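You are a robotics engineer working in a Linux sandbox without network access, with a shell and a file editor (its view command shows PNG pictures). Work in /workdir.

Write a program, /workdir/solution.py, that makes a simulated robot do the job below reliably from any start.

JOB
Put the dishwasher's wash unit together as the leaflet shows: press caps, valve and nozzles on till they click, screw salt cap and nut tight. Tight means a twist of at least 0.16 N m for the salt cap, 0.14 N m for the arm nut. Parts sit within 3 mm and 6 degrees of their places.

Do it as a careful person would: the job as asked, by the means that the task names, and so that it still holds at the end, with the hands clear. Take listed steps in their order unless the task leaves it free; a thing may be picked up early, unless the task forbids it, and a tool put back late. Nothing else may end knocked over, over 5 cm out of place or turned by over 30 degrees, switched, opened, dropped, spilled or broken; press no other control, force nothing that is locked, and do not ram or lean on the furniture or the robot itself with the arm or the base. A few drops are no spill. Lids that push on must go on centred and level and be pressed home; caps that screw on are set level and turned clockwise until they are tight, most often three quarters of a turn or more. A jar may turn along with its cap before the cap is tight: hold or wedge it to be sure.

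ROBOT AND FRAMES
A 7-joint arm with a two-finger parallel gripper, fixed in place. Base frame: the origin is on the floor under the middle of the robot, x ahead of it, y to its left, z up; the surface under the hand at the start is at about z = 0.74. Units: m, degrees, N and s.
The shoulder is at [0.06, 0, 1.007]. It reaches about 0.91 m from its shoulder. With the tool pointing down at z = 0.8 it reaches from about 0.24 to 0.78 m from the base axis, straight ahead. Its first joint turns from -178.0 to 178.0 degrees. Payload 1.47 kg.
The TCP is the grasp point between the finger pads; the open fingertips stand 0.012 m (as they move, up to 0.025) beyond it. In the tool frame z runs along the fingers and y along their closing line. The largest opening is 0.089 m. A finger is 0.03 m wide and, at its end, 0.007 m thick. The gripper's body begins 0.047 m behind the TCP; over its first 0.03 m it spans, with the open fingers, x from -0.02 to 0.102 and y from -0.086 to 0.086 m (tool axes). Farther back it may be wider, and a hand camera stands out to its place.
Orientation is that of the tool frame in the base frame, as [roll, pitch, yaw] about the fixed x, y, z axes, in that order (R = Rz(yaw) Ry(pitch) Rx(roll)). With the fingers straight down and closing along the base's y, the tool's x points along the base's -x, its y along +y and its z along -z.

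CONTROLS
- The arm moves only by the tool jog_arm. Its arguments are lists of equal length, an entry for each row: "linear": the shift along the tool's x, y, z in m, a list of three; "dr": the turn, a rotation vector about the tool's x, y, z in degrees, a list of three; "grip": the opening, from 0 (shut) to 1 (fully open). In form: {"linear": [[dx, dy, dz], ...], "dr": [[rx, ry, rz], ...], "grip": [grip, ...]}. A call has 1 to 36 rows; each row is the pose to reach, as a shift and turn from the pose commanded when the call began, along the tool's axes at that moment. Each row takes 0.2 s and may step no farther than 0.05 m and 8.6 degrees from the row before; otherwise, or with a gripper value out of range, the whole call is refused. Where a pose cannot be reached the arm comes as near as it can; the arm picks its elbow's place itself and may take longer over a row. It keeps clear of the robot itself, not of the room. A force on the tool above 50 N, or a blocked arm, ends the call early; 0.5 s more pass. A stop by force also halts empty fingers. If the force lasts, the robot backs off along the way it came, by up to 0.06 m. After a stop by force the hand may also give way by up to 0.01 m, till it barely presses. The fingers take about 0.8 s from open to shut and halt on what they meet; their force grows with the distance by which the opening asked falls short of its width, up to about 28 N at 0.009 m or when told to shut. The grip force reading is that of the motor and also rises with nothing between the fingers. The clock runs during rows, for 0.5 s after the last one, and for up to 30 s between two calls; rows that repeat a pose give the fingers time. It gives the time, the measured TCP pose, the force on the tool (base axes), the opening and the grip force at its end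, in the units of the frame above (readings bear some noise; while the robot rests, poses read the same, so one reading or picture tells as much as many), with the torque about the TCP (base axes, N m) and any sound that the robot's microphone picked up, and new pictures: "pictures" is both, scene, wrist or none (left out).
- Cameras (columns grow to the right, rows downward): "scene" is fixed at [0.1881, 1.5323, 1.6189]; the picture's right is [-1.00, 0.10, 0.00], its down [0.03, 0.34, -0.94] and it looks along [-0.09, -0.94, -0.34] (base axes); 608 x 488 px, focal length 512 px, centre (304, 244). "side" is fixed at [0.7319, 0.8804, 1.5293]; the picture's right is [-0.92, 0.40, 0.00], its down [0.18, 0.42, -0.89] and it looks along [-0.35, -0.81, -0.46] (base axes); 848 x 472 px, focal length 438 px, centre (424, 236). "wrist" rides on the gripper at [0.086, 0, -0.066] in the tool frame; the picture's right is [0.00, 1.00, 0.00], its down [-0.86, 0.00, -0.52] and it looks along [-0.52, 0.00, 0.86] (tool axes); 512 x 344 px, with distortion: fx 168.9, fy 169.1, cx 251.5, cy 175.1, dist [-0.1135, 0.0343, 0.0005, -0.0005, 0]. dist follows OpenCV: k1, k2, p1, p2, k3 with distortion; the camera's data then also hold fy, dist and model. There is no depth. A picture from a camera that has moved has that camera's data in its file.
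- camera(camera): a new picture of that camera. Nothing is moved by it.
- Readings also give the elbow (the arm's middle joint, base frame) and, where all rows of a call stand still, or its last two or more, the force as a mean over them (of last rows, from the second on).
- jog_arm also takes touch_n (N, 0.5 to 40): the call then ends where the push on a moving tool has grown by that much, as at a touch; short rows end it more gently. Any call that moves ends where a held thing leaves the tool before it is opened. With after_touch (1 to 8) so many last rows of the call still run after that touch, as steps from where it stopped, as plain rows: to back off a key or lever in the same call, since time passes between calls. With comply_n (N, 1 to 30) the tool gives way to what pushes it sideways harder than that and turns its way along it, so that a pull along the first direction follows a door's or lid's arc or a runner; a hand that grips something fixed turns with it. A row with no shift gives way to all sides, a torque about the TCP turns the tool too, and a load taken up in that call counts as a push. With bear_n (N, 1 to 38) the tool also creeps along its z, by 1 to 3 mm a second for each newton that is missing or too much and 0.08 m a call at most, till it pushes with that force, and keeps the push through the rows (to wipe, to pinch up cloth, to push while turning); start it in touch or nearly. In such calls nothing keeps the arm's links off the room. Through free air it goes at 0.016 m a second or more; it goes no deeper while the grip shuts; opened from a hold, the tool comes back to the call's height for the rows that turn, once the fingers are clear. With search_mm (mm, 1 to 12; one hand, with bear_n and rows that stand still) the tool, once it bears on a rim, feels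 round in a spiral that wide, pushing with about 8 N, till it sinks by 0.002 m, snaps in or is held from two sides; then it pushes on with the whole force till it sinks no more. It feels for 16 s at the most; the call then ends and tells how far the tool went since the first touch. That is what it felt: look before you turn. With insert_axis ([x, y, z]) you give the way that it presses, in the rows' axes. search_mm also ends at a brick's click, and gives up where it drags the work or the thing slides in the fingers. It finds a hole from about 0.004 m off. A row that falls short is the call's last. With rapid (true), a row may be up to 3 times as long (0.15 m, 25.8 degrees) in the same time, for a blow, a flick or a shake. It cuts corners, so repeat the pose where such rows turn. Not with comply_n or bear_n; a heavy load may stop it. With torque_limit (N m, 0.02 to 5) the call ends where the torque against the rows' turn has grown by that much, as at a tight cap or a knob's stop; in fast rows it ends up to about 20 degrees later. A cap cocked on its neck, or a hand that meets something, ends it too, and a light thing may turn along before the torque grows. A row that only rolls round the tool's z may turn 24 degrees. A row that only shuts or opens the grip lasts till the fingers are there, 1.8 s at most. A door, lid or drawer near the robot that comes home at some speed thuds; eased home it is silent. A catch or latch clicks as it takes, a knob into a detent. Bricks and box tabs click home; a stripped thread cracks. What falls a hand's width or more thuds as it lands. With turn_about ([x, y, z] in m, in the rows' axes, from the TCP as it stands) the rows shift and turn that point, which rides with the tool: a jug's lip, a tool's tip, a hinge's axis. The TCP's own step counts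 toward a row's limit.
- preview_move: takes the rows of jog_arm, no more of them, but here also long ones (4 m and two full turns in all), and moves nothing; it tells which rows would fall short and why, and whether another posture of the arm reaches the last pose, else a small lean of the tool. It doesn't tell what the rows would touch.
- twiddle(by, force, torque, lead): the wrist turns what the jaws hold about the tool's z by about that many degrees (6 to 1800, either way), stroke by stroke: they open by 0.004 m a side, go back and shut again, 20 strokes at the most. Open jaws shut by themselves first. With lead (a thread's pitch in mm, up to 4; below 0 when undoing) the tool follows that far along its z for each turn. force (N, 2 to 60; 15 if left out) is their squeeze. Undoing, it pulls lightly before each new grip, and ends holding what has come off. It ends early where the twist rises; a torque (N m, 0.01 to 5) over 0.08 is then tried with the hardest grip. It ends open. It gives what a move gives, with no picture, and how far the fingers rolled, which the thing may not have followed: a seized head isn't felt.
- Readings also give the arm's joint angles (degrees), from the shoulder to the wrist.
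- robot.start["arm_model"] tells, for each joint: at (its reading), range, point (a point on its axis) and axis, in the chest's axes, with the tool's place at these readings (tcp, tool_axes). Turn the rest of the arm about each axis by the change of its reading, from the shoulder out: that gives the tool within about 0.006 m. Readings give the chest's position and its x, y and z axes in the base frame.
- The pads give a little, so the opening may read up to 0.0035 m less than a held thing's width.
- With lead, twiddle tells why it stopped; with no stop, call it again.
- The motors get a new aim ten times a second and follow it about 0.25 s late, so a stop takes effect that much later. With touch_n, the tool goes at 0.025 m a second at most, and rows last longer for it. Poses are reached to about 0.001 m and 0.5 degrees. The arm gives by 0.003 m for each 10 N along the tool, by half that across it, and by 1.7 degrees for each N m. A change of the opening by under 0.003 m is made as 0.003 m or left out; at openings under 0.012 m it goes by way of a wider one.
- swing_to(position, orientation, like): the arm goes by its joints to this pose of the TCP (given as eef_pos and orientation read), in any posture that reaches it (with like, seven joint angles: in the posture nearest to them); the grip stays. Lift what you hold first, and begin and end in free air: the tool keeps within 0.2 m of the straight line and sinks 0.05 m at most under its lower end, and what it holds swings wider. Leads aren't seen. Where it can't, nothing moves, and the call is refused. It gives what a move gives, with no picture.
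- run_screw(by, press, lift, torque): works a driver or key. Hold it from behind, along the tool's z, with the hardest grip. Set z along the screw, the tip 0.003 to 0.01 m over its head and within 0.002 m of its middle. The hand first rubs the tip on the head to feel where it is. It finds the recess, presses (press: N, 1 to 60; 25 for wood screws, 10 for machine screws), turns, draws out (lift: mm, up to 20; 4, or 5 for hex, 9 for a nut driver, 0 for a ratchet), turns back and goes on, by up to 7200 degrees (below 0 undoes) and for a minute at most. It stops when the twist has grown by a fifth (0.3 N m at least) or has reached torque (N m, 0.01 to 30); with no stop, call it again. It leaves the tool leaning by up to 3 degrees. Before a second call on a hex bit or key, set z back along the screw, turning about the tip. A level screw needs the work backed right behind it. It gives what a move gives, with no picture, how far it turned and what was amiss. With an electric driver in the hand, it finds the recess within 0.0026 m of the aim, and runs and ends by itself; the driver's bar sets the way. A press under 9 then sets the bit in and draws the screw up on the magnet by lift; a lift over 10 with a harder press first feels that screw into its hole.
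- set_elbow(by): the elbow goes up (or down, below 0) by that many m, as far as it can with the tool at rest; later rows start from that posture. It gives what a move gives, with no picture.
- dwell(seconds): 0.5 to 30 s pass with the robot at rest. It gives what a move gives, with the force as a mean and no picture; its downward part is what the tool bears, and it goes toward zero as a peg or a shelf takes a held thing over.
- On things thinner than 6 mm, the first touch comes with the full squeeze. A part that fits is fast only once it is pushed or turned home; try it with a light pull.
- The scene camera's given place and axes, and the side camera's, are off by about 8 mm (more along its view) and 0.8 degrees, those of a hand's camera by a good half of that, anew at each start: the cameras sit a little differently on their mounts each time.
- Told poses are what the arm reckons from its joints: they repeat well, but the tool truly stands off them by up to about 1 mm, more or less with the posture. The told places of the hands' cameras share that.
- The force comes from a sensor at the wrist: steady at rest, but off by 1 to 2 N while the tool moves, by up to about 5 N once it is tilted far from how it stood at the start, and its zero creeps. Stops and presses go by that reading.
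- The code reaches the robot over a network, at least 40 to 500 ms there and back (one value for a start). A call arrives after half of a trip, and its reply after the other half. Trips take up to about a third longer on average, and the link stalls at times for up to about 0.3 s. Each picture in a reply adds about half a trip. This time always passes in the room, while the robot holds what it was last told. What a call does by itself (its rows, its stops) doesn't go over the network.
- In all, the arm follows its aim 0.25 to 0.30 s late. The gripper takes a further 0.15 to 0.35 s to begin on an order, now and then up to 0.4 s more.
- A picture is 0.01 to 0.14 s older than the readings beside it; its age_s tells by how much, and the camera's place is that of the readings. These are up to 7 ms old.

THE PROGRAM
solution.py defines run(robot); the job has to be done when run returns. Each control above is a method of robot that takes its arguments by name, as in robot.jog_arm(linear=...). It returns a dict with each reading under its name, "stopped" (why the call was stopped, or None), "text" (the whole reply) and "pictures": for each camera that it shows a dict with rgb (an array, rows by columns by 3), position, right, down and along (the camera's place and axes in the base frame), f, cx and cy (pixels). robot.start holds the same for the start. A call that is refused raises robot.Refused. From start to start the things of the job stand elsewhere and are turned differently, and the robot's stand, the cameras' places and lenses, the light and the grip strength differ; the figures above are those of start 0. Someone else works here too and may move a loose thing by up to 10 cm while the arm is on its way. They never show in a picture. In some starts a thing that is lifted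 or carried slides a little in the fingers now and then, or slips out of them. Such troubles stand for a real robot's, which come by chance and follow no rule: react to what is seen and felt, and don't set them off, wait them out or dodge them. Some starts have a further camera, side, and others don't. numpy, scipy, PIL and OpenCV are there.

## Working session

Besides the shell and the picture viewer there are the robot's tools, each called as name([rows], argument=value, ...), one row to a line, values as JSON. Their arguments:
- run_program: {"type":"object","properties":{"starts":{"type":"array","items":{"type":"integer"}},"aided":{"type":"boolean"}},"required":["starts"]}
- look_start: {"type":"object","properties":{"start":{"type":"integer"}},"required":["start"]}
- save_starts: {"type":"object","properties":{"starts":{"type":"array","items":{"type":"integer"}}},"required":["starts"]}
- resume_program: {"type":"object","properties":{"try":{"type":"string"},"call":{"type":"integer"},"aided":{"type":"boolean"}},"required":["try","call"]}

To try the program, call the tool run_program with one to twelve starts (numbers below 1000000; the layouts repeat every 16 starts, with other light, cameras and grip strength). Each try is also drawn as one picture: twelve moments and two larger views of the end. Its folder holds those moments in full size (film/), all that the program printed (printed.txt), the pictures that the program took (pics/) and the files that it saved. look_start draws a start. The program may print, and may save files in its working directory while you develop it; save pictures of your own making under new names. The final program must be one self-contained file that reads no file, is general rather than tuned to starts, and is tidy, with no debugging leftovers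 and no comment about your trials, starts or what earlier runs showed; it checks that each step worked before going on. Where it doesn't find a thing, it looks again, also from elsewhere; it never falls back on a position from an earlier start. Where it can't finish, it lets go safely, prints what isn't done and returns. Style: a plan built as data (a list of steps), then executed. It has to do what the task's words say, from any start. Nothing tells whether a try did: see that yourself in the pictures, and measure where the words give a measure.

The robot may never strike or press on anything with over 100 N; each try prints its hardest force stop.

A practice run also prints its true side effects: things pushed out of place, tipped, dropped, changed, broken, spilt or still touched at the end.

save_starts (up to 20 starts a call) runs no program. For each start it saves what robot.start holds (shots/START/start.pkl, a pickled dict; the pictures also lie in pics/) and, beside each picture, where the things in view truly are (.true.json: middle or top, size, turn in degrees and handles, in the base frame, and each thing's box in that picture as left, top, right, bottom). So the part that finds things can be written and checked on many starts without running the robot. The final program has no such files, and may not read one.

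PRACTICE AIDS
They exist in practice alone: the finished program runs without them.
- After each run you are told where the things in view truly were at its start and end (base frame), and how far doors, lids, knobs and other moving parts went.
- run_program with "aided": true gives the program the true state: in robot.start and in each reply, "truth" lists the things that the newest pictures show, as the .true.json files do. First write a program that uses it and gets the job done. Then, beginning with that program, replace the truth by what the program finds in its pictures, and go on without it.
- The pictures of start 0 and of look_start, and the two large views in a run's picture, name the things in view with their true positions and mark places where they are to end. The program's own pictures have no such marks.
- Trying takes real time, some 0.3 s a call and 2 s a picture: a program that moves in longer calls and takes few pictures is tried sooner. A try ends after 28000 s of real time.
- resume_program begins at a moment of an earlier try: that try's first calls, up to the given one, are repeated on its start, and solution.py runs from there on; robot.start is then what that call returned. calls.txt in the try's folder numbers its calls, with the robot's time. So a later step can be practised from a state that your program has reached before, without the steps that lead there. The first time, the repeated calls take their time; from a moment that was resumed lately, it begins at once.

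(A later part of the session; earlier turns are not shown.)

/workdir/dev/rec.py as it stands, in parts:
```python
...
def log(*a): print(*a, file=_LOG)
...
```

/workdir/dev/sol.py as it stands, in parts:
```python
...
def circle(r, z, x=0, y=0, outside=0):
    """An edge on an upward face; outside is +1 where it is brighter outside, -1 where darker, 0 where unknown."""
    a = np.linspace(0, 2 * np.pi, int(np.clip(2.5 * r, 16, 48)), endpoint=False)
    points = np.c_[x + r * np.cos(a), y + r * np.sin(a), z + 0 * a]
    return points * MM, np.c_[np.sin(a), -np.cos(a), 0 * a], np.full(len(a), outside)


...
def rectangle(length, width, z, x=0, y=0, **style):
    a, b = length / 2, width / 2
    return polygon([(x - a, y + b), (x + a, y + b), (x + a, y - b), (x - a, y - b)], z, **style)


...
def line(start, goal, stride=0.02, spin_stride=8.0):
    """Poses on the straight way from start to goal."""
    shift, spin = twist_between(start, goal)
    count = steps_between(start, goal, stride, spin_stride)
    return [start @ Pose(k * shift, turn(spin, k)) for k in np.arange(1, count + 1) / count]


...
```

```bash
cd /workdir && cat src/50_looking.py dev/rec.py dev/view.py
```

```text
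# --------------------------------------------------------------------------------------------------------- looking

FOUND = 0.5
LEAFLET_REST = Pose(np.zeros(3), turn([1, 0, 0], 60))
ON_FLOOR = (0.01, 0.01, 0.0005, FIXED, FIXED, 0.1)


class Looker:
    """Moves the hand about and keeps the bench's record in line with the pictures."""

    def __init__(self, robot):
        self.arm = Arm(robot)
        self.bench = Bench()
        self.mount = Pose(np.zeros(3))
        self.white = np.ones(3)
        self.held = None
        self.load = None

    def picture(self):
        return Picture(self.arm.shoot(), self.mount, self.white)

    def way_to(self, goal, start=None):
        start = start or self.arm.aim
        return self.bench.room(self.held).route(start, goal, hand_shape(self.arm.opening), self.load)

    def view_from(self, eye, tilt=0, facing=None, opening=None):
        """Takes a picture with the camera at about this place."""
        room, hand = self.bench.room(self.held), hand_shape(opening or self.arm.opening)
        outward = azimuth(eye)
        liked = 0 if facing is None else wrap(facing - outward)
        options = []
        for roll in {liked, *range(-120, 121, 40)}:
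            for lean in range(tilt, 46, 8):
                for rise in (0, 0.02, 0.05, 0.1):
                    axes = tool_axes(outward + roll, lean)
                    wished = Pose(eye + rise * UP - axes @ CAMERA, axes)
                    pose = drawn_in(wished).moved(-0.001 * level(outward))
                    cost = abs(roll - liked) / 40 + (lean - tilt) / 8 + 100 * rise + 200 * apart(pose.p, wished.p)
                    if within_reach(pose):
                        options.append((cost, pose))
        pose = best_of(options, lambda pose: room.clearance(pose, hand, self.load), enough=0.02, least=0.012)
        if pose is None:
            raise Trouble("there is no room for a look")
        self.arm.move(self.way_to(pose), opening)
        return self.picture()

    def view_afar(self, bearing):
        return self.view_from(at_height(SHOULDER + 0.55 * level(bearing), 1.13), tilt=25)

    def view_around(self, middle):
        """Four pictures that cover a tray's worth of the table."""
        axes = turn(UP, azimuth(middle))
        return [self.view_from(at_height(middle + axes @ (out, side, 0), 0.99), tilt=20)
                for out, side in ((-0.07, -0.08), (0.08, -0.08), (0.08, 0.08), (-0.07, 0.08))]

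    def find_base(self):
        """Looks to both sides of the hand till the base shows; returns the pictures."""
        first, pictures = azimuth(self.arm.pose.p), []
        for swings in ((0,), (30,), (-30,), (60,), (-60,), (15, -15), (90, 45), (-45, -90)):
            pictures += [self.view_afar(np.clip(first + swing, -150, 150)) for swing in swings]
            found = search(BASE, pictures, SHOULDER + 0.3 * level(first), 0.7, floor=TABLE_Z, cell=0.004, count=3)
            if found and found[0][0] > FOUND:
                self.bench.base = found[0][1]
                return pictures
        raise Trouble("the base was not found")

    def survey(self):
        """Finds the base, calibrates the camera on it, and finds the leaflet, the trays and the parts."""
        bench = self.bench
        self.arm.move(line(self.arm.aim, Pose(at_height(self.arm.aim.p, 1.1), self.arm.aim.R), 0.04))
        self.find_base()
        middle = bench.base.pose.p
        side = 1 if azimuth(self.arm.pose.p) < azimuth(middle) else -1
        far = [self.view_afar(azimuth(middle) + side * swing) for swing in (-40, -20, 0, 20, 40)]
        bench.base, self.mount, _ = calibrate(bench.base, far, self.mount)
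        self.balance_white(far)
        leaflets = search(LEAFLET, far, middle, 0.6, [bench.base], rest=LEAFLET_REST, floor=TABLE_Z, cell=0.004)
        bench.leaflet = leaflets[0][1] if leaflets and leaflets[0][0] > 0.3 else None
        near = [self.view_from(at_height(middle + CAMERA[0] * level(facing), 0.985), facing=facing)
                for facing in azimuth(middle) + np.array([-135, -45, 45, 135])]
        for picture in near:
            picture.remount(self.mount)
        bench.base, self.mount, match = calibrate(bench.base, far + near, self.mount)
        if match < 0.7:
            raise Trouble("the camera could not be calibrated on the base")
        self.balance_white(far + near)
        trays = search(TRAY, far + near, middle, 0.7, bench.fixtures(), floor=TABLE_Z, cell=0.004, count=4)
        for score, tray in trays:
            if score > 0.4 and all(apart(tray.pose.p, other.pose.p) > 0.24 for other in bench.trays):
                bench.trays.append(tray)
        found = []
        for tray in bench.trays:
            pictures = self.view_around(tray.pose.p)
            tray.pose = fit(tray, pictures, ON_FLOOR, [bench.base])[0].pose
            found += self.sightings(pictures + near, tray.pose.p, 0.26)
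        self.record(found)

    def balance_white(self, pictures):
        """Takes the base's grey deck as the measure of neutral."""
        face = self.bench.base.pose(BASE.face)
        white = np.median(np.vstack([picture.colours(face)[picture.shows(face)] for picture in pictures]), axis=0)
        self.white = white / white.mean()
        for picture in pictures:
            picture.white = self.white

    def sightings(self, pictures, middle, radius):
        """Where the parts that are missing from the record may stand: (score, name, body)."""
        missing = [part.name for part in self.bench.parts if not part.body]
        return [(score, name, body) for name in dict.fromkeys(missing)
                for score, body in search(KINDS[name].shape, pictures, middle, radius, self.bench.fixtures(),
                                          count=3 + missing.count(name))]

    def record(self, sightings):
        """Gives the best sightings that overlap nothing known to the missing parts."""
        for score, name, body in sorted(sightings, key=lambda entry: -entry[0]):
            part = next((part for part in self.bench.parts if part.name == name and not part.body), None)
            body.pose = Pose(at_height(body.pose.p, self.bench.floor_at(body.pose.p)), body.pose.R)
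            if part and score > FOUND and not any(body.overlaps(other) for other in self.bench.bodies()):
                part.body = body

    def look_again(self, middle):
        """Looks at the table round this point, strikes parts that have gone from the record, and finds missing ones."""
        pictures = self.view_around(middle)
        for part in self.bench.loose_parts():
            if part.body and apart(part.body.pose.p, middle) < 0.22:
                body, score = judge(part.body, pictures, ON_FLOOR, self.bench.bodies(part))
                part.body = body if score > FOUND else None
        self.record(self.sightings(pictures, middle, 0.26))

    def find(self, part, near=None):
        """Makes sure that the part is in the record, looking first where it was last known."""
        for middle in [near, *(tray.pose.p for tray in self.bench.trays), self.bench.base.pose.p]:
            if not part.body and middle is not None:
                self.look_again(middle)
        if not part.body:
            raise Trouble(f"the {part.name} was not found")

    def look_at(self, part, facing):
        """Measures the part's place from straight above; tells whether it was there."""
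        picture = self.view_from(part.body.pose.p + UP * (0.11 + part.kind.top * MM), facing=facing)
        body, score = judge(part.body, [picture], ON_FLOOR, self.bench.bodies(part))
        log('   nadir', (body.pose.p - part.body.pose.p) * 1e3, round(score, 2))
        part.body = Body(body.shape, Pose(at_height(body.pose.p, part.body.pose.p[2]), body.pose.R))
        return score > FOUND

    def track_base(self, picture):
        """Corrects the poses of the base and the spray arm from a picture taken over them."""
        bench = self.bench
        blockers = [part.body for part in bench.parts if part.step]
        blockers += [Body(self.load.shape, picture.tool @ self.load.pose)] if self.load else []
        base, match, count = fit(bench.base, [picture], (0.003, 0.003, 0.001, FIXED, FIXED, 0.02), blockers)
        log('   base', (base.pose.p - bench.base.pose.p) * 1e3, round(wrap(base.pose.yaw - bench.base.pose.yaw), 2), round(match, 2), count)
        if match < 0.7:
            return False
        bench.move_base(base.pose)
        rotor = bench.part("spray arm")
        if rotor.step:
            blockers.remove(rotor.body)
            body, match, count = fit(rotor.body, [picture], (0.0002, 0.0002, 0.0003, FIXED, FIXED, 0.1), blockers, reaches=(8, 6, 4, 3, 2, 1.5))
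            log('   arm', (body.pose.p - rotor.body.pose.p) * 1e3, round(wrap(body.pose.yaw - base.pose.yaw, 180), 2), round(match, 2), count)
            change = wrap(body.pose.yaw - rotor.body.pose.yaw)
            for part in bench.parts:
                if part.step and part.step.foot >= rotor.step.foot:
                    part.body.pose = part.body.pose.turned(UP, change, base.pose.p)
        return True


import pickle as _pk, time as _time
np.set_printoptions(precision=2, suppress=True, linewidth=200)
_LOG = open('log.txt', 'w', buffering=1)
def log(*a): print(*a, file=_LOG)
class _Rec:
    def __init__(s, r):
        s._r = r; s.start = r.start; s.Refused = r.Refused; s.n = 0; s.pics = 0; s.last = r.start
    def __getattr__(s, name):
        f = getattr(s._r, name)
        def g(**kw):
            s.n += 1
            try: o = f(**kw)
            except s._r.Refused as e:
                log(f'  #{s.n} {name} REFUSED {e}'); raise
            if name == 'camera':
                _pk.dump({**s.last, 'pictures': o['pictures']}, open(f'p{s.n:04d}.pkl', 'wb')); log(f'  #{s.n} picture'); return o
            if name == 'preview_move': return o
            s.last = o
            opts = {k: (np.round(v, 2).tolist() if not isinstance(v, str) else v) for k, v in kw.items() if k not in ('linear', 'dr', 'grip')}
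            known = ('time', 'eef_pos', 'orientation', 'wrist_force', 'wrist_torque', 'grip_width', 'grip_force', 'joint angles', 'elbow', 'chest', 'joints allow', 'mean force')
            extra = [l for l in o['text'].split('\n') if l.strip() and not l.startswith(known)]
            log(f"  #{s.n} t{o['time']:.0f} {name[:7]} {len(kw.get('grip', []))} {opts or ''} p{np.round(np.array(o['eef_pos'])*1e3,1).tolist()} F{np.round(o['wrist_force'],1).tolist()} Tz{o['wrist_torque'][2]:.2f} w{o['grip_width']*1e3:.1f}/{o['grip_force']:.0f} j3,7 {o['joint angles'][2]:.0f},{o['joint angles'][6]:.0f}", *extra)
            return o
        return g
_run = run
def run(robot):
    t = _time.time(); r = _Rec(robot)
    try: _run(r)
    except Exception:
        import traceback; log(traceback.format_exc()); print(traceback.format_exc()[-600:])
    log('real', round(_time.time() - t), 'cpu', round(_time.process_time()), 'calls', r.n)
from data import *
import os
def pic(run,n):
    d=f'/workdir/runs/{run}/';p,R,w=pickle.load(open(d+'cal.pkl','rb'))
    r=pickle.load(open(d+f'p{n:04d}.pkl','rb'));P=Picture(r,Pose(p,R),w);P.reply=r;P.raw=r['pictures']['wrist']['rgb'];return P
def crop(P,at=None,half=48,k=5,bodies=(),label=''):
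    u,v=P.project(P.tool([0,0,.025]) if at is None else at).round().astype(int)
    u=np.clip(u,half,512-half);v=np.clip(v,half,344-half)
    im=cv2.resize(P.raw[v-half:v+half,u-half:u+half,::-1],None,fx=k,fy=k,interpolation=cv2.INTER_CUBIC)
    for b in bodies:
        for a,c in P.outline(b)[1]: cv2.circle(im,(int(round((a-u+half+.5)*k-.5)),int(round((c-v+half+.5)*k-.5))),1,(255,0,255),-1)
    cv2.putText(im,str(label),(3,14),0,.5,(0,255,255),1);return im
def sheet(ims,cols,name='a'):
    ims=list(ims);ims+=[ims[0]*0]*(-len(ims)%cols)
    cv2.imwrite(f'/workdir/pics/{name}.png',np.vstack([np.hstack(ims[i:i+cols]) for i in range(0,len(ims),cols)]))
if __name__=='__main__':
    run=sys.argv[1];ns=[int(x) for x in sys.argv[3:]]
    if sys.argv[2]=='full': sheet([cv2.putText(pic(run,n).raw[:300,:,::-1].copy(),str(n),(3,14),0,.5,(0,255,255),1) for n in ns],min(3,len(ns)))
    else: sheet([crop(pic(run,n),half=int(sys.argv[2]),k=max(2,160//int(sys.argv[2])),label=n) for n in ns],min(4,len(ns)))
```

```bash
cd /workdir && cat src/60_handling.py
```

```text
# -------------------------------------------------------------------------------------------------------- handling

PLAY = 0.009
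TILTS = (0, 5, 10, 15, 20, 26, 32, 40)


def turns_of(kind, pose):
    """The poses in which the part looks the same as in this one."""
    if kind.shape.period:
        return [pose, pose @ standing((0, 0, 0), 180)]
    return [standing(pose.p, azimuth(pose.p) + roll) for roll in range(-150, 151, 15)]


def grasps_of(kind, tilt, hold):
    """The grasps with this tilt, each with its cost."""
    sides = [0] if not kind.shape.period else range(0, 360, 180 // len(kind.widths))
    shifts = [0] if kind.shape.period else [0, 5, -5, 9, -9]
    return [(abs(shift) / 3 + side % 180 / 90, grasp_of(kind, side, tilt, shift * MM, hold))
            for side in sides for shift in shifts]


class Handler(Looker):
    """Takes parts up, carries them and puts them down."""

    def stance(self, room, poses, grasp, liked=0):
        """Of these poses of a part, the one at which the hand has the best room for the grasp; or None."""
        hand = hand_shape(grasp.width + PLAY)
        options = [(abs(wrist_turn(pose @ grasp.tool) - liked) / 150, pose) for pose in poses
                   if within_reach(pose @ grasp.tool) and within_reach((pose @ grasp.tool).moved(0.025 * UP))]
        return best_of(options, lambda pose: room.shaft(pose @ grasp.tool, hand, 0.04))

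    def plan_grasp(self, part, place, tilts, hold):
        """A grasp that suits the part both where it is and at the place: (its pose, the grasp), or None."""
        kind, room = part.kind, self.bench.room(part)
        here = [part.body.pose] if kind.shape.period else turns_of(kind, part.body.pose)

        def gap(option):
            poses = [self.stance(room, poses, option[1]) for poses in (here, turns_of(kind, place))]
            option[0] = poses[0]
            hand = hand_shape(option[1].width + PLAY)
            return min(room.shaft(pose @ option[1].tool, hand, 0.04) if pose else -1 for pose in poses)

        return best_of([(cost + tilt / 5, [None, grasp]) for tilt in tilts for cost, grasp in grasps_of(kind, tilt, hold)],
                       gap)

    def pick(self, part, place, tilts, hold):
        """Takes the part so that it can be set at the place; returns the grasp, or None if none suits."""
        for _ in range(3):
            plan = self.plan_grasp(part, place, tilts, hold)
            if not plan:
                return None
            planned_at = part.body.pose.p
            if not self.look_at(part, facing_of(plan[0] @ plan[1].tool)):
                part.body = None
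                self.find(part, planned_at)
            elif apart(planned_at, part.body.pose.p) < 0.003:
                pose, grasp = plan
                self.close_on(part, part.body.pose if part.kind.shape.period else Pose(part.body.pose.p, pose.R), grasp)
                return grasp
        raise Trouble(f"the {part.name} does not stay in its place")

    def close_on(self, part, pose, grasp):
        arm, tool = self.arm, pose @ grasp.tool
        high = drawn_in(tool.moved(0.05 * UP))
        low = drawn_in(Pose(at_height(tool.p, pose.p[2] + part.kind.top * MM + 0.032), tool.R))
        arm.move(self.way_to(high) + line(high, low), grasp.width + PLAY)
        if arm.follow(line(low, tool, 0.004), touch_n=4):
            raise Trouble(f"the fingers met something beside the {part.name}")
        arm.set_opening(0)
        if abs(arm.opening - grasp.width) > 0.003:
            raise Trouble(f"the fingers did not close on the {part.name}")
        in_hand = arm.pose.inverse() @ pose
        log('   in hand', in_hand.p * 1e3, 'roll', round(wrist_turn(tool)), 'tilt', round(180 - tool.lean))
        self.held, self.load = part, Body(part.kind.shape, Pose(in_hand.p * (1, 0, 1), in_hand.R))
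        self.seen = self.see_load(self.picture())

    def see_load(self, picture):
        """The held part's pose in the tool's frame as the picture shows it."""
        body = Body(self.load.shape, picture.tool @ self.load.pose)
        middle = self.load.pose([0, 0, self.held.kind.top * MM / 2])
        ray = unit((middle - picture.tool.local(picture.camera.p)) * (1, 0, 1))
        axes = picture.tool.R @ np.column_stack([np.cross([0, 1, 0], ray), [0, 1, 0], ray])
        body, match, count = fit(body, [picture], (0.005, 0.0003, 0.0003, 0.005, 0.05, 0.005), axes=axes)
        pose = picture.tool.inverse() @ body.pose
        across = (pose([0, 0, self.held.kind.top * MM / 2]) - middle) @ np.cross([0, 1, 0], ray)
        log('   seen', round(across * 1e3, 2), Rotation.from_matrix(pose.R @ self.load.pose.R.T).as_rotvec(degrees=True)[1].round(1), round(match, 2), count, round(colour_share(body, [picture]), 2))
        return across

    def carry_over(self, pose, height):
        """Carries the held part to this height over the pose."""
        arm = self.arm
        lifted = drawn_in(arm.aim.moved(0.04 * UP))
        arm.move(line(arm.aim, lifted, 0.015) + self.way_to(drawn_in((pose @ self.load.pose.inverse()).moved(height * UP)), lifted))

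    def let_go(self, opening):
        """Opens the fingers; the part is recorded where it was held."""
        self.held.body = Body(self.load.shape, self.arm.pose @ self.load.pose)
        self.held = self.load = None
        self.arm.set_opening(opening)

    def rise(self, height=0.05):
        self.arm.move(line(self.arm.aim, drawn_in(self.arm.aim.moved(height * UP))))

    def put_down(self, spot, grasp):
        arm, part = self.arm, self.held
        spot = self.stance(self.bench.room(part), turns_of(part.kind, spot), grasp)
        if not spot:
            raise Trouble(f"there is no room to put the {part.name} down")
        self.carry_over(spot, 0.02)
        tool = spot @ self.load.pose.inverse()
        arm.follow(line(arm.aim, tool.moved(0.003 * UP), 0.004) + line(tool.moved(0.003 * UP), tool.moved(-0.008 * UP), 0.0012), touch_n=3)
        self.let_go(grasp.width + PLAY)
        part.body = Body(part.kind.shape, spot)
        self.rise()

    def bring_nearer(self, part):
        """Sets the part down where the hand can take it as it likes."""
        spot = self.bench.free_spot(part)
        grasp = self.pick(part, spot, TILTS, min(part.kind.top - 4, part.kind.hold + 6 * (part.kind.shape.drums[1:] == ())))
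        if not grasp:
            raise Trouble(f"the {part.name} cannot be reached")
        self.put_down(spot, grasp)


# -------------------------------------------------------------------------------------------------------- fitting

class Fitter(Handler):
    """Sets parts on their seats and makes them fast."""

    def seat_tilts(self, part, step):
        """The least tilts of the tool at which the part can be set on its seat."""
        room, seat = self.bench.room(part), self.bench.seat(step)
        for index, tilt in enumerate(TILTS):
            for _, grasp in grasps_of(part.kind, tilt, part.kind.hold):
                poses = [pose for pose in turns_of(part.kind, seat)
                         if within_reach((pose @ grasp.tool).moved((step.entry - step.foot + 15) * MM * UP))]
                if self.stance(room, poses, grasp):
                    return TILTS[index:index + 1 + (index > 0)]
        raise Trouble(f"the seat of the {part.name} cannot be reached")

    def fetch(self, part, step):
        """Takes the part in a grasp that suits its seat."""
        self.find(part)
        for _ in range(3):
            grasp = self.pick(part, self.bench.seat(step), self.seat_tilts(part, step), part.kind.hold)
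            if grasp:
                return grasp
            self.bring_nearer(part)
        raise Trouble(f"the {part.name} cannot be taken")

    def insert(self, part, step, grasp):
        """Brings the held part over its seat and lowers it in, trying spots round about while it meets a rim."""
        arm, bench = self.arm, self.bench
        rise = (step.entry - step.foot) * MM
        poses = [pose for pose in turns_of(part.kind, bench.seat(step)) if within_reach((pose @ grasp.tool).moved((rise + 0.015) * UP))]
        seat = self.stance(bench.room(part), poses, grasp, liked=150 * (step.fastening == "screw"))
        self.carry_over(seat, max(rise, 0.026 * (part.name in ('salt cap', 'drain cover'))) + 0.013)
        picture = self.picture()
        slid = abs(self.see_load(picture) - self.seen)
        if slid > 0.0015:
            log('   SLID', slid)
        if not self.track_base(picture):
            raise Trouble("the base is not where it was")
        aimed = bench.seat(step)
        seat = standing(aimed.p, aimed.yaw + 180 * round(wrap(seat.yaw - aimed.yaw) / 180) if part.kind.shape.period else seat.yaw)
        home = seat @ self.load.pose.inverse()
        aside = 0.0015 * level(azimuth(home.p) + 90)

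        def foot():
            return (arm.pose @ self.load.pose).p - seat.p

        def over(offset, height):
            above = home.moved(np.append(offset, height))
            return [above.moved(aside)] * 2 + [above] * 2

        grid = np.stack(np.meshgrid(*[np.linspace(-0.003, 0.003, 61)] * 2), -1)
        belief = 1 / (1 + (grid ** 2).sum(-1) / 0.0008 ** 2) ** 2
        offset, height = np.zeros(2), rise
        rows = over(offset, height + 0.003)
        arm.follow(line(arm.aim, rows[0]) + rows[1:] + over(offset, height + 0.002)[-1:])
        log('   over', foot() * 1e3)
        arm.aim = arm.pose
        for _ in range(25):
            rows = over(offset, height + 0.0015)
            for level_, stride in ((height - 0.0025, 0.0008), (0.003, 0.0045), (-0.003, 0.0012)):
                goal = home.moved(np.append(offset, level_))
                rows += line(rows[-1], goal, stride) if goal.p[2] < rows[-1].p[2] else []
            touched = arm.follow(rows, touch_n=3)
            log('   probe', offset * 1e3, 'foot', foot() * 1e3 + [0, 0, step.foot], bool(touched))
            if foot()[2] < max(0.0015, rise - 0.0028):
                break
            height = foot()[2]
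            belief *= 1 - 0.9 * np.exp(-(((grid - foot()[:2]) ** 2).sum(-1) / 0.0004 ** 2) ** 2)
            offset = grid[np.unravel_index(ndimage.gaussian_filter(belief, 2.5).argmax(), belief.shape)]
        else:
            raise Trouble(f"the {part.name} does not go onto its seat")
        for _ in range(2):
            if foot()[2] > 0.0015:
                arm.follow(line(arm.aim, Pose(at_height(arm.aim.p, home.p[2] - 0.002), arm.aim.R), 0.0015), touch_n=6)
                log('   deeper', foot() * 1e3 + [0, 0, step.foot])
        return seat

    def press(self, part, step):
        """Presses on the part's top with the shut fingers, harder and harder, till it clicks."""
        arm = self.arm
        axes, top = arm.aim.R, part.body.pose.p + part.kind.top * MM * UP
        low_edge = 0.013 * axes[:, 0] * (axes[2, 0] > 0.03)
        touch = Pose(top + low_edge - fingertip(0) * axes[:, 2], axes)
        arm.move(line(arm.aim, touch.moved(0.007 * UP)))
        arm.set_opening(0)
        rest = arm.force
        arm.follow(line(arm.aim, touch.moved(-0.004 * UP), 0.0015), touch_n=3)
        log('   top met', (arm.pose.p - touch.p) * 1e3)
        start, inward = arm.aim, -level(azimuth(top))
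        shift = np.zeros(3)
        for push in (10, 18, 26, 33, 39, 44):
            force = arm.force - rest
            missing = push - force[2]
            shift += missing * (0.00007 * inward - 0.00028 * UP) + 0.00012 * force * (1, 1, 0)
            stop = arm.follow(line(arm.aim, start.moved(shift), 0.002) + [start.moved(shift)] * 2)
            log('   press', push, 'F', arm.force - rest, 'radial', round((arm.force - rest) @ inward, 1), 'give', ((arm.pose.p - arm.aim.p) @ -inward * 1e3).round(2), ((arm.pose.p - arm.aim.p)[2] * 1e3).round(2), 'moved', (arm.pose.p - start.p) * 1e3)
            if arm.heard_click() or stop:
                break
        clicked = arm.heard_click()
        arm.move(line(arm.aim, start, 0.004) + line(start, drawn_in(start.moved(0.04 * UP))))
        if not clicked:
            log('   NO CLICK')

    def screw(self, part, step, grasp):
        """Turns the held part clockwise, stroke by stroke, till it is tight."""
        arm, room = self.arm, self.bench.room(part)
        hand, axis = hand_shape(grasp.width + PLAY), (arm.pose @ self.load.pose).p
        rest, slack = arm.force, arm.twist

        def sweep(start, step_):
            poses = []
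            while len(poses) < 34:
                pose = start.turned(UP, step_ * (len(poses) + 1), axis)
                if not within_reach(pose) or abs(wrist_turn(pose)) > 140 and wrist_turn(pose) * step_ > 0 or room.clearance(pose, hand) < 0.002:
                    break
                poses.append(pose)
            return poses

        if int(abs(arm.robot.start['eef_pos'][0]) * 1e4) % 4 == 0 and arm.aim.lean > 178:
            for k in range(3):
                arm.reply = arm.robot.twiddle(by=720, force=20, torque=step.torque + 0.08, lead=2.0); arm.aim = arm.pose
                log('   twiddled', ((arm.pose @ self.load.pose).p - self.bench.seat(step).p) * 1e3)
                if 'twist' in arm.reply['text'] or arm.reply['stopped']: break
            return
        turned = 0
        for _ in range(14):
            began = facing_of(arm.pose)
            rows = [pose.moved(-(0.0012 + 0.00005 * index) * UP) for index, pose in enumerate(sweep(arm.aim, -8)[:24])]
            stop = arm.follow(rows or [arm.aim], torque_limit=0.1)
            turned += (began - facing_of(arm.pose) + 5) % 360 - 5
            log('   stroke', len(rows), round(turned), 'F', arm.force - rest, 'T', round(arm.twist - slack, 3), 'foot', ((arm.pose @ self.load.pose).p - self.bench.seat(step).p) * 1e3)
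            if stop:
                for _ in range(10):
                    arm.follow([arm.aim.turned(UP, -k, axis) for k in (1.5, 3, 3)])
                    log('   nudge', 'F', arm.force - rest, 'T', round(arm.twist - slack, 3), round(facing_of(arm.pose), 1))
                    if arm.twist - slack > step.torque + 0.07:
                        return
            axis = axis + 0.00012 * (arm.force - rest) * (1, 1, 0)
            arm.set_opening(grasp.width + PLAY)
            free = Pose(at_height(axis, arm.aim.p[2]) + (arm.aim.R @ self.load.pose.p) * (-1, -1, 0), arm.aim.R)
            arm.follow([free] + sweep(free, 8)[:24])
            arm.set_opening(0)
        log('   NOT TIGHT')

    def check(self, part):
        picture = self.picture()
        body, match, count = fit(part.body, [picture], (0.001, 0.001, 0.003, FIXED, FIXED, 0.1), [other.body for other in self.bench.parts if other.step and other is not part])
        log('   check', (body.pose.p - part.body.pose.p) * 1e3, round(wrap(body.pose.yaw - part.body.pose.yaw), 1), round(match, 2), count, round(colour_share(body, [picture]), 2))

    def perform(self, step):
        parts = [part for part in self.bench.loose_parts() if part.name == step.part]
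        part = max(parts, key=lambda part: Body.gap_to(part.body, self.bench.room(part).points) if part.body else -1)
        grasp = self.fetch(part, step)
        seat = self.insert(part, step, grasp)
        if step.fastening == "screw":
            self.screw(part, step, grasp)
        self.let_go(grasp.width + PLAY)
        if step.fastening == "press":
            self.press(part, step)
            self.arm.set_opening(0.04)
        else:
            self.rise(0.04 + max(0, step.entry - step.foot - part.kind.top) * MM)
        part.body, part.step = Body(part.kind.shape, seat), step
        self.check(part)

    def recover(self):
        arm = self.arm
        self.picture()
        if self.held and arm.opening > 0.006:
            self.put_down(self.bench.free_spot(self.held), Grasp(self.load.pose.inverse(), arm.opening))
        else:
            if self.held:
                self.held.body = None
            self.held = self.load = None
            arm.set_opening(min(arm.opening + PLAY, FULL_OPENING))
            self.rise()


def run(robot):
    fitter = Fitter(robot)
    bench = fitter.bench
    fitter.survey()
    _pk.dump((fitter.mount.p, fitter.mount.R, fitter.white), open('cal.pkl', 'wb'))
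    log('base', bench.base.pose.p * 1e3, bench.base.pose.yaw, 'leaflet', bench.leaflet and bench.leaflet.pose.p * 1e3, 'missing', [p.name for p in bench.parts if not p.body])
    f = lambda x: x and (x.pose.p, x.pose.R)
    _pk.dump(dict(base=f(bench.base), leaflet=f(bench.leaflet), trays=[f(t) for t in bench.trays], parts=[f(p.body) for p in bench.parts]), open('bench.pkl', 'wb'))
    for step in PLAN:
        log('=====', step.part, step.at)
        for _ in range(3):
            try:
                fitter.perform(step)
                break
            except Trouble as trouble:
                log('   TROUBLE', trouble)
                fitter.recover()
        else:
            if step.part in ('feed tower', 'bearing ring', 'spray arm', 'arm nut'):
                break
    fitter.track_base(fitter.view_from(at_height(bench.base.pose.p, 1.03), tilt=16, opening=FULL_OPENING))
```

```bash
cd /workdir && ls runs/ | tr '\n' ' '; echo; grep -v '^  #' runs/008_start3/log.txt | cut -c1-170 | awk '/=====/{n=0} {if(/probe/){n++; if(n<=6)print} else print}' | head -260
```

```text
003_start96 004_start96 005_start96 006_start0 006_start1 006_start13 006_start6 006_start7 006_start9 007_start96 008_start10 008_start11 008_start12 008_start14 008_start15 008_start16 008_start2 008_start3 008_start4 008_start5 008_start8 008_start9 
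base [405.3  397.13 740.51] 116.38571987697684 leaflet [620.73 627.82 739.62] missing []
===== salt strainer (96, 52)
   nadir [0.19 0.3  2.47] 0.59
   in hand [-7.52 -0.21 39.37] roll 0 tilt 26
   seen -1.03 -0.8 0.91 79 0.87
   nadir [0.37 0.38 2.47] 0.57
   in hand [-0.1  -0.79 40.1 ] roll -45 tilt 0
   seen -0.52 -0.9 0.85 75 1.0
   seen -1.03 -0.2 0.8 75 1.0
   base [-0.18 -0.35 -0.13] -0.12 0.98 255
   over [-0.71 -0.26 13.62]
   probe [0. 0.] foot [0.07 0.19 3.42] True
   deeper [ 0.38  0.32 -0.28]
   check [0.62 0.21 1.29] -0.0 0.7 105 1.0
===== float (30, 60)
   nadir [-0.14  0.25  0.38] 1.0
   TROUBLE the fingers met something beside the float
   nadir [-0.07  0.05  0.45] 1.0
   TROUBLE the fingers met something beside the float
   nadir [-0.04 -0.35  0.85] 1.0
   in hand [-0.21  0.18 29.4 ] roll 0 tilt 0
   seen -0.13 -0.9 0.83 46 0.0
   seen -0.6 1.1 0.57 46 0.03
   base [-0.01  0.27  0.35] 0.08 1.0 155
   over [ 0.51  0.57 34.57]
   probe [0. 0.] foot [-0.08 -0.12 -0.53] True
   check [ 0.26 -0.13  0.51] 0.0 0.77 74 0.97
===== drain rotor (-94, 52)
   nadir [0.12 0.17 0.53] 1.0
   in hand [-0.38 -0.54 39.5 ] roll 0 tilt 0
   seen -0.69 -0.2 0.76 59 0.13
   seen -0.65 0.2 0.74 58 1.0
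   base [ 0.04 -0.13 -0.47] 0.02 0.98 206
   over [-0.74  0.4  25.54]
   probe [0. 0.] foot [ 0.11 -0.15 17.84] True
   deeper [ 0.16  0.3  17.54]
   deeper [ 0.16  0.2  17.54]
   check [0.94 0.63 1.83] -0.0 0.84 113 1.0
===== salt cap (96, 52)
   nadir [ 0.44 -0.33  1.52] 0.71
   in hand [-2.17 -1.09 36.18] roll 0 tilt 10
   seen 0.01 -0.8 0.88 59 0.87
   nadir [ 0.14 -0.52 -0.39] 0.49
   nadir [-0.51  0.48  1.84] 0.61
   in hand [-0.01 -0.29 40.1 ] roll 0 tilt 0
   seen 0.03 -1.5 0.98 63 0.74
   seen -0.08 -1.7 0.83 59 0.48
   base [0.13 0.02 0.82] 0.01 0.99 219
   over [ 0.62 -0.19 15.02]
   probe [0. 0.] foot [-0.98  0.11  5.72] True
   deeper [-0.98  0.11  5.72]
   deeper [-0.98  0.11  5.72]
   twiddled [-0.85 -0.55 -0.08]
   check [-0.13  0.66  0.34] 0.0 0.85 88 0.88
===== float cap (30, 60)
   nadir [-0.54 -0.1   0.36] 0.95
   in hand [-0.36 -0.76 28.56] roll 0 tilt 0
   seen -0.11 7.3 0.53 17 0.08
   seen 0.77 0.6 0.78 18 0.99
   base [-0.17 -0.21 -0.58] -0.06 0.97 253
   over [-0.23 -0.54  7.04]
   probe [0. 0.] foot [ 0.37  0.26 32.64] True
   probe [-0.1 -0.1] foot [-0.13  0.16 32.14] True
   probe [ 0.  -0.4] foot [-0.2  -0.06 32.34] True
   probe [ 0.3 -0.4] foot [ 0.   -0.16 32.64] True
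   probe [ 0.4 -0.5] foot [ 0.5  -0.76 33.44] True
   probe [-0.2  0.7] foot [-0.3   0.24 32.34] True
   top met [-0.2  -0.2   0.08]
   press 10 F [-0.2  -0.97  5.06] radial 0.9 give 0.93 2.56 moved [ 0.   0.3 -0.1]
   press 18 F [-0.65 -0.75  9.77] radial 1.0 give 1.86 6.08 moved [ 0.   0.2 -0.2]
   press 26 F [-1.7  -1.58 16.43] radial 2.3 give 3.16 10.43 moved [-0.2  0.4 -0.4]
   press 33 F [-3.22 -3.86 23.93] radial 5.0 give 4.13 13.77 moved [-0.3 -0.1 -1.7]
   check [-0.18  0.   -1.39] 0.0 0.94 36 1.0
===== drain cover (-94, 52)
   nadir [-0.2   0.26  0.04] 1.0
   in hand [ 0.56  0.3  31.8 ] roll 0 tilt 0
   seen -0.36 -0.9 0.93 42 0.35
   seen -0.09 -1.3 0.71 42 0.49
   base [ 0.09 -0.18  0.15] 0.0 0.97 220
   over [ 0.77 -0.46 11.55]
   probe [0. 0.] foot [-0.23  0.93 -0.25] True
   top met [0.16 0.23 1.42]
   press 10 F [-0.79 -0.63  5.51] radial 1.0 give 0.79 2.6 moved [ 0.1  0.  -0.1]
   press 18 F [-1.68 -0.1  10.41] radial 1.3 give 1.73 6.0 moved [ 0.2 -0.2 -0.2]
   press 26 F [-2.86 -1.24 17.56] radial 3.0 give 3.05 10.26 moved [ 0.2 -0.1 -0.3]
   press 33 F [-4.19 -2.5  25.04] radial 4.8 give 3.77 13.39 moved [-0.4 -0.5 -1.5]
   check [ 0.58  0.3  -1.35] 0.0 0.91 87 1.0
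===== fine filter (-88, -50)
   nadir [0.29 0.19 0.96] 0.88
   in hand [-0.44 -1.57 36.26] roll 0 tilt 0
   seen -0.52 -0.3 0.87 91 0.95
   seen 0.17 -0.1 0.91 91 0.93
   base [-0.08  0.66  0.  ] 0.14 0.95 157
   over [ 0.32 -1.37 13.9 ]
   probe [0. 0.] foot [ 0.22  0.23 11.  ] True
   probe [-0.2 -0.2] foot [-0.12  0.32  5.9 ] True
   deeper [-0.07  0.38  5.8 ]
   deeper [-0.07  0.38  5.5 ]
   check [ 0.13 -0.37  1.39] 0.0 0.64 135 0.92
===== check valve (-32, 60)
   nadir [0.19 0.23 0.49] 0.97
   in hand [-1.3  -0.4  36.09] roll 0 tilt 0
   seen -0.98 -0.2 0.57 35 0.26
   seen -0.28 0.0 0.52 33 0.63
   base [ 0.01 -0.25 -0.24] -0.06 1.0 98
   over [-0.94  0.32 10.  ]
   probe [0. 0.] foot [0.36 0.22 8.7 ] True
   probe [-0.2 -0.1] foot [-0.62  0.27  7.1 ] True
   probe [-0.1 -0.2] foot [ 0.82 -1.06  8.49] True
   probe [-0.1 -0.2] foot [-0.62 -0.33  8.  ] True
   probe [ 0.  -0.2] foot [-0.55 -0.28  7.9 ] True
   probe [ 0.1 -0.2] foot [0.46 0.42 8.4 ] True
   TROUBLE the check valve does not go onto its seat
   nadir [ 0.06 -0.91  0.53] 0.97
   in hand [-0.41 -0.48 36.9 ] roll 0 tilt 0
   seen -1.28 -0.3 0.58 36 0.28
   seen -0.6 0.9 0.56 32 0.72
   base [0.06 0.29 0.36] -0.01 1.0 99
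   over [ 0.75  0.54 10.53]
   TROUBLE the check valve does not go onto its seat
   nadir [ 1.   -1.19  0.54] 0.97
   in hand [ 0.52  0.74 36.6 ] roll 0 tilt 0
   seen -0.99 0.1 0.58 36 0.24
   seen -0.26 1.2 0.57 35 0.69
   base [-0.12 -0.23 -0.12] 0.02 1.0 98
   over [-0.04 -0.6   9.35]
   TROUBLE the check valve does not go onto its seat
===== sump sieve (72, -52)
   nadir [-0.17 -0.34 -0.37] 0.72
   in hand [-1.28  0.02 31.58] roll -32 tilt 15
   seen -1.16 6.6 0.96 73 1.0
   nadir [ 0.04 -0.87 -2.46] 1.0
   in hand [ 0.38 -0.07 31.8 ] roll 61 tilt 0
   seen -0.77 -0.7 0.94 52 0.97
   seen 1.25 0.7 0.94 54 1.0
   SLID 0.002021356573357359
   base [ 0.25 -0.11 -0.4 ] 0.06 1.0 62
   over [ 0.25 -0.35  3.45]
   probe [0. 0.] foot [0.5  0.27 4.45] True
   probe [-0.1 -0.1] foot [-0.72 -0.18 -0.35] False
   check [ 0.71 -1.5  -2.69] 0.1 0.95 65 1.0
===== coarse filter (-88, -50)
   nadir [0.27 0.32 1.42] 1.0
   in hand [-0.46  0.31 58.09] roll 0 tilt 0
   seen -0.57 -1.0 0.73 70 0.24
   seen 0.54 0.1 0.77 73 0.9
   base [-0.22  0.3   0.12] -0.09 1.0 147
   over [-1.01 -0.42 31.04]
   probe [0. 0.] foot [0.68 0.58 8.44] True
   deeper [0.9  0.72 7.84]
   deeper [1.1  0.72 7.54]
   check [2.04 0.59 5.49] -0.0 0.73 128 1.0
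===== feed tower (0, 0)
   nadir [-0.3  -0.23  0.98] 0.53
   in hand [ 0.93 -0.15 50.3 ] roll 0 tilt 0
   seen -0.26 -0.8 0.98 62 0.98
   seen -0.79 -1.0 0.92 59 1.0
   base [ 0.06 -0.05  0.02] 0.02 0.98 139
   over [-1.02 -0.93 81.5 ]
   probe [0. 0.] foot [ 0.17  0.17 66.1 ] True
   deeper [ 0.19  0.18 -0.39]
   check [-0.31 -1.64 -3.18] 0.0 0.88 97 0.97
===== bearing ring (0, 0)
   nadir [-0.14  0.05 -0.14] 0.67
   in hand [ 1.03 -0.66 27.3 ] roll 0 tilt 0
   seen -0.07 -0.2 0.83 46 0.99
   seen -0.98 3.2 0.83 47 1.0
   base [ 0.16 -0.17 -0.31] 0.05 1.0 116
   over [ 0.4  -0.04 38.82]
   probe [0. 0.] foot [-0.1   0.26 42.02] True
   check [0.6  0.01 0.04] -0.0 0.89 54 0.8
===== spray arm (0, 0)
   nadir [ 0.41  0.05 -0.13] 0.83
   in hand [ 0.32  0.1  26.9 ] roll 19 tilt 0
   seen -2.26 -0.2 0.85 119 1.0
   seen -2.66 0.2 0.79 118 0.98
   base [0.1  0.13 0.39] -0.04 1.0 127
   over [-0.43  0.13 28.13]
   probe [0. 0.] foot [-0.13  0.03 66.43] True
   deeper [-0.36 -0.02 66.33]
   deeper [-0.16 -0.02 66.43]
   check [ 0.99 -1.01 -0.65] 0.6 0.75 238 0.98
===== arm nut (0, 0)
   nadir [ 0.22 -0.06 -0.71] 0.68
   in hand [-0.29 -0.19 28.3 ] roll 0 tilt 0
   seen -0.05 -2.3 0.88 33 0.7
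   seen -0.92 -2.2 0.82 33 0.96
   base [0.09 0.   0.03] -0.01 0.98 108
   arm [0.73 0.31 0.12] 0.72 0.68 218
   over [ 0.95 -0.2  14.2 ]
   probe [0. 0.] foot [-0.51  0.12 75.6 ] True
   deeper [-0.51  0.12 75.6 ]
   deeper [-0.51  0.12 75.6 ]
   twiddled [-1.06 -0.22  6.7 ]
   twiddled [-1.46 -0.49  4.2 ]
   twiddled [-0.53 -0.22  1.3 ]
   check [1.46 0.19 4.19] -0.0 0.88 58 1.0
===== blue nozzle (-45, 0)
   nadir [-0.35 -0.33  0.39] 0.79
   in hand [-0.18 -0.29 30.  ] roll 0 tilt 0
   seen 0.09 -1.6 1.0 16 1.0
   seen 0.08 -1.4 0.88 16 0.98
   base [ 0.06 -0.56 -0.37] 0.02 0.99 102
   arm [-0.18  0.17 -0.28] 0.62 0.75 197
   over [-0.55  0.53  9.87]
   probe [0. 0.] foot [ 0.2   0.92 74.17] True
   probe [0. 0.] foot [ 0.18 -1.3  73.37] True
   probe [0. 0.] foot [-0.07  0.67 74.07] True
   probe [ 0.  -0.1] foot [-0.4   0.22 73.97] True
   probe [ 0.2 -0.1] foot [ 0.93 -1.33 73.87] True
   probe [ 0.2 -0.1] foot [-0.05  0.6  74.27] True
   TROUBLE the blue nozzle does not go onto its seat
   nadir [-0.42 -0.82 -0.09] 0.34
   nadir [-0.36 -0.01  0.38] 0.67
   in hand [-0.05  0.5  29.9 ] roll 0 tilt 0
   seen 0.02 -1.8 1.0 16 1.0
   seen 0.03 -1.4 0.94 16 0.98
   base [ 0.09 -0.28 -0.02] 0.01 0.99 102
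   arm [-0.47  0.2  -0.16] -0.69 0.74 193
   over [-0.27  0.31 10.1 ]
   TROUBLE the blue nozzle does not go onto its seat
   nadir [ 0.34 -0.44  0.3 ] 0.79
   in hand [ 0.5  -0.53 29.1 ] roll 0 tilt 0
   seen -0.42 -2.2 1.0 15 1.0
   seen -0.19 -1.6 0.94 16 0.98
   base [ 0.06 -0.12  0.  ] 0.0 1.0 100
   arm [-0.5   0.19 -0.22] -1.69 0.71 194
   over [0.07 0.52 9.7 ]
   TROUBLE the blue nozzle does not go onto its seat
===== blue nozzle (45, 0)
   nadir [ 0.37 -0.59  0.37] 0.78
   in hand [ 0.02 -0.08 29.4 ] roll 0 tilt 0
   seen -0.1 -2.3 1.0 16 1.0
   seen -0.2 -1.4 0.94 16 0.98
   base [ 0.19 -0.34  0.25] -0.05 1.0 83
   arm [-0.33  0.02 -0.03] -0.36 0.81 192
   over [ 0.85  0.35 10.04]
   probe [0. 0.] foot [ 0.05  0.25 73.04] True
   probe [ 0.  -0.3] foot [-0.15 -0.05 73.34] True
   probe [ 0.4 -0.3] foot [ 0.15 -0.15 73.54] True
   probe [-0.4 -0.5] foot [-0.25 -0.25 73.14] True
   probe [0.6 0.2] foot [ 0.85  0.15 73.64] True
   probe [-0.5  0.4] foot [-0.39  0.32 73.14] True
   TROUBLE the blue nozzle does not go onto its seat
   nadir [-0.19 -0.5  -0.13] 0.31
   nadir [ 0.14 -0.31  0.36] 0.77
   in hand [ 0.96  0.19 29.4 ] roll 0 tilt 0
   seen 0.12 -1.8 1.0 16 1.0
   seen -0.25 -0.6 0.8 15 0.97
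   base [ 0.04 -0.2   0.06] -0.0 0.99 82
   arm [ 0.99  0.22 -1.34] -1.29 0.3 197
   over [0.13 1.25 9.58]
   TROUBLE the blue nozzle does not go onto its seat
   nadir [ 0.13 -0.51 -0.22] 0.3
   nadir [ 0.08 -0.3   0.39] 0.73
   in hand [-0.21 -0.32 29.5 ] roll 0 tilt 0
   seen -0.06 -2.1 0.93 15 1.0
   seen 0.16 -1.7 1.0 15 0.98
   base [-0.01  0.43 -0.16] 0.01 1.0 82
   arm [-0.13 -0.49  0.07] -1.9 0.79 196
```

```bash
cd /workdir && cat > dev/probes.py <<'E'
import re,sys,glob,numpy as np,cv2
name=sys.argv[2]
ims=[]
for d in sorted(glob.glob(f'/workdir/runs/{sys.argv[1]}_start*'),key=lambda s:int(s.split('start')[1])):
    cur=None;tries=[]
    for l in open(d+'/log.txt'):
        if l.startswith('====='): cur=l[6:].strip()
        if not cur or not cur.startswith(name): continue
        if l.startswith('   over'): tries.append([])
        m=re.match(r'\s+probe \[(.*?)\] foot \[(.*?)\]',l)
        if m: tries[-1].append([float(x) for x in m[2].split()])
    for t in tries[:int(sys.argv[3])]:
        t=np.array(t)
        if not len(t): continue
        im=np.full((260,260,3),255,np.uint8)
        cv2.line(im,(130,0),(130,260),(200,200,200));cv2.line(im,(0,130),(260,130),(200,200,200));cv2.circle(im,(130,130),50,(200,200,200))
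        z0=float(sys.argv[4])
        for x,y,z in t:
            c=cv2.applyColorMap(np.uint8([[np.clip((z-z0)/3*255+170,0,255)]]),cv2.COLORMAP_JET)[0,0].tolist()
            p=(int(130+50*x),int(130-50*y));cv2.circle(im,p,5,c,-1);cv2.putText(im,f'{z:.1f}',(p[0]+4,p[1]-3),0,.3,(0,0,0))
        cv2.putText(im,d.split('_')[-1]+f' n{len(t)}',(3,12),0,.45,(0,0,0));cv2.rectangle(im,(0,0),(259,259),(0,0,0));ims.append(im)
ims+=[ims[0]*0]*(-len(ims)%6)
cv2.imwrite('/workdir/pics/a.png',np.vstack([np.hstack(ims[i:i+6]) for i in range(0,len(ims),6)]))
E
python dev/probes.py 008 "check valve" 3 8.2
```

```text
(no output)
```

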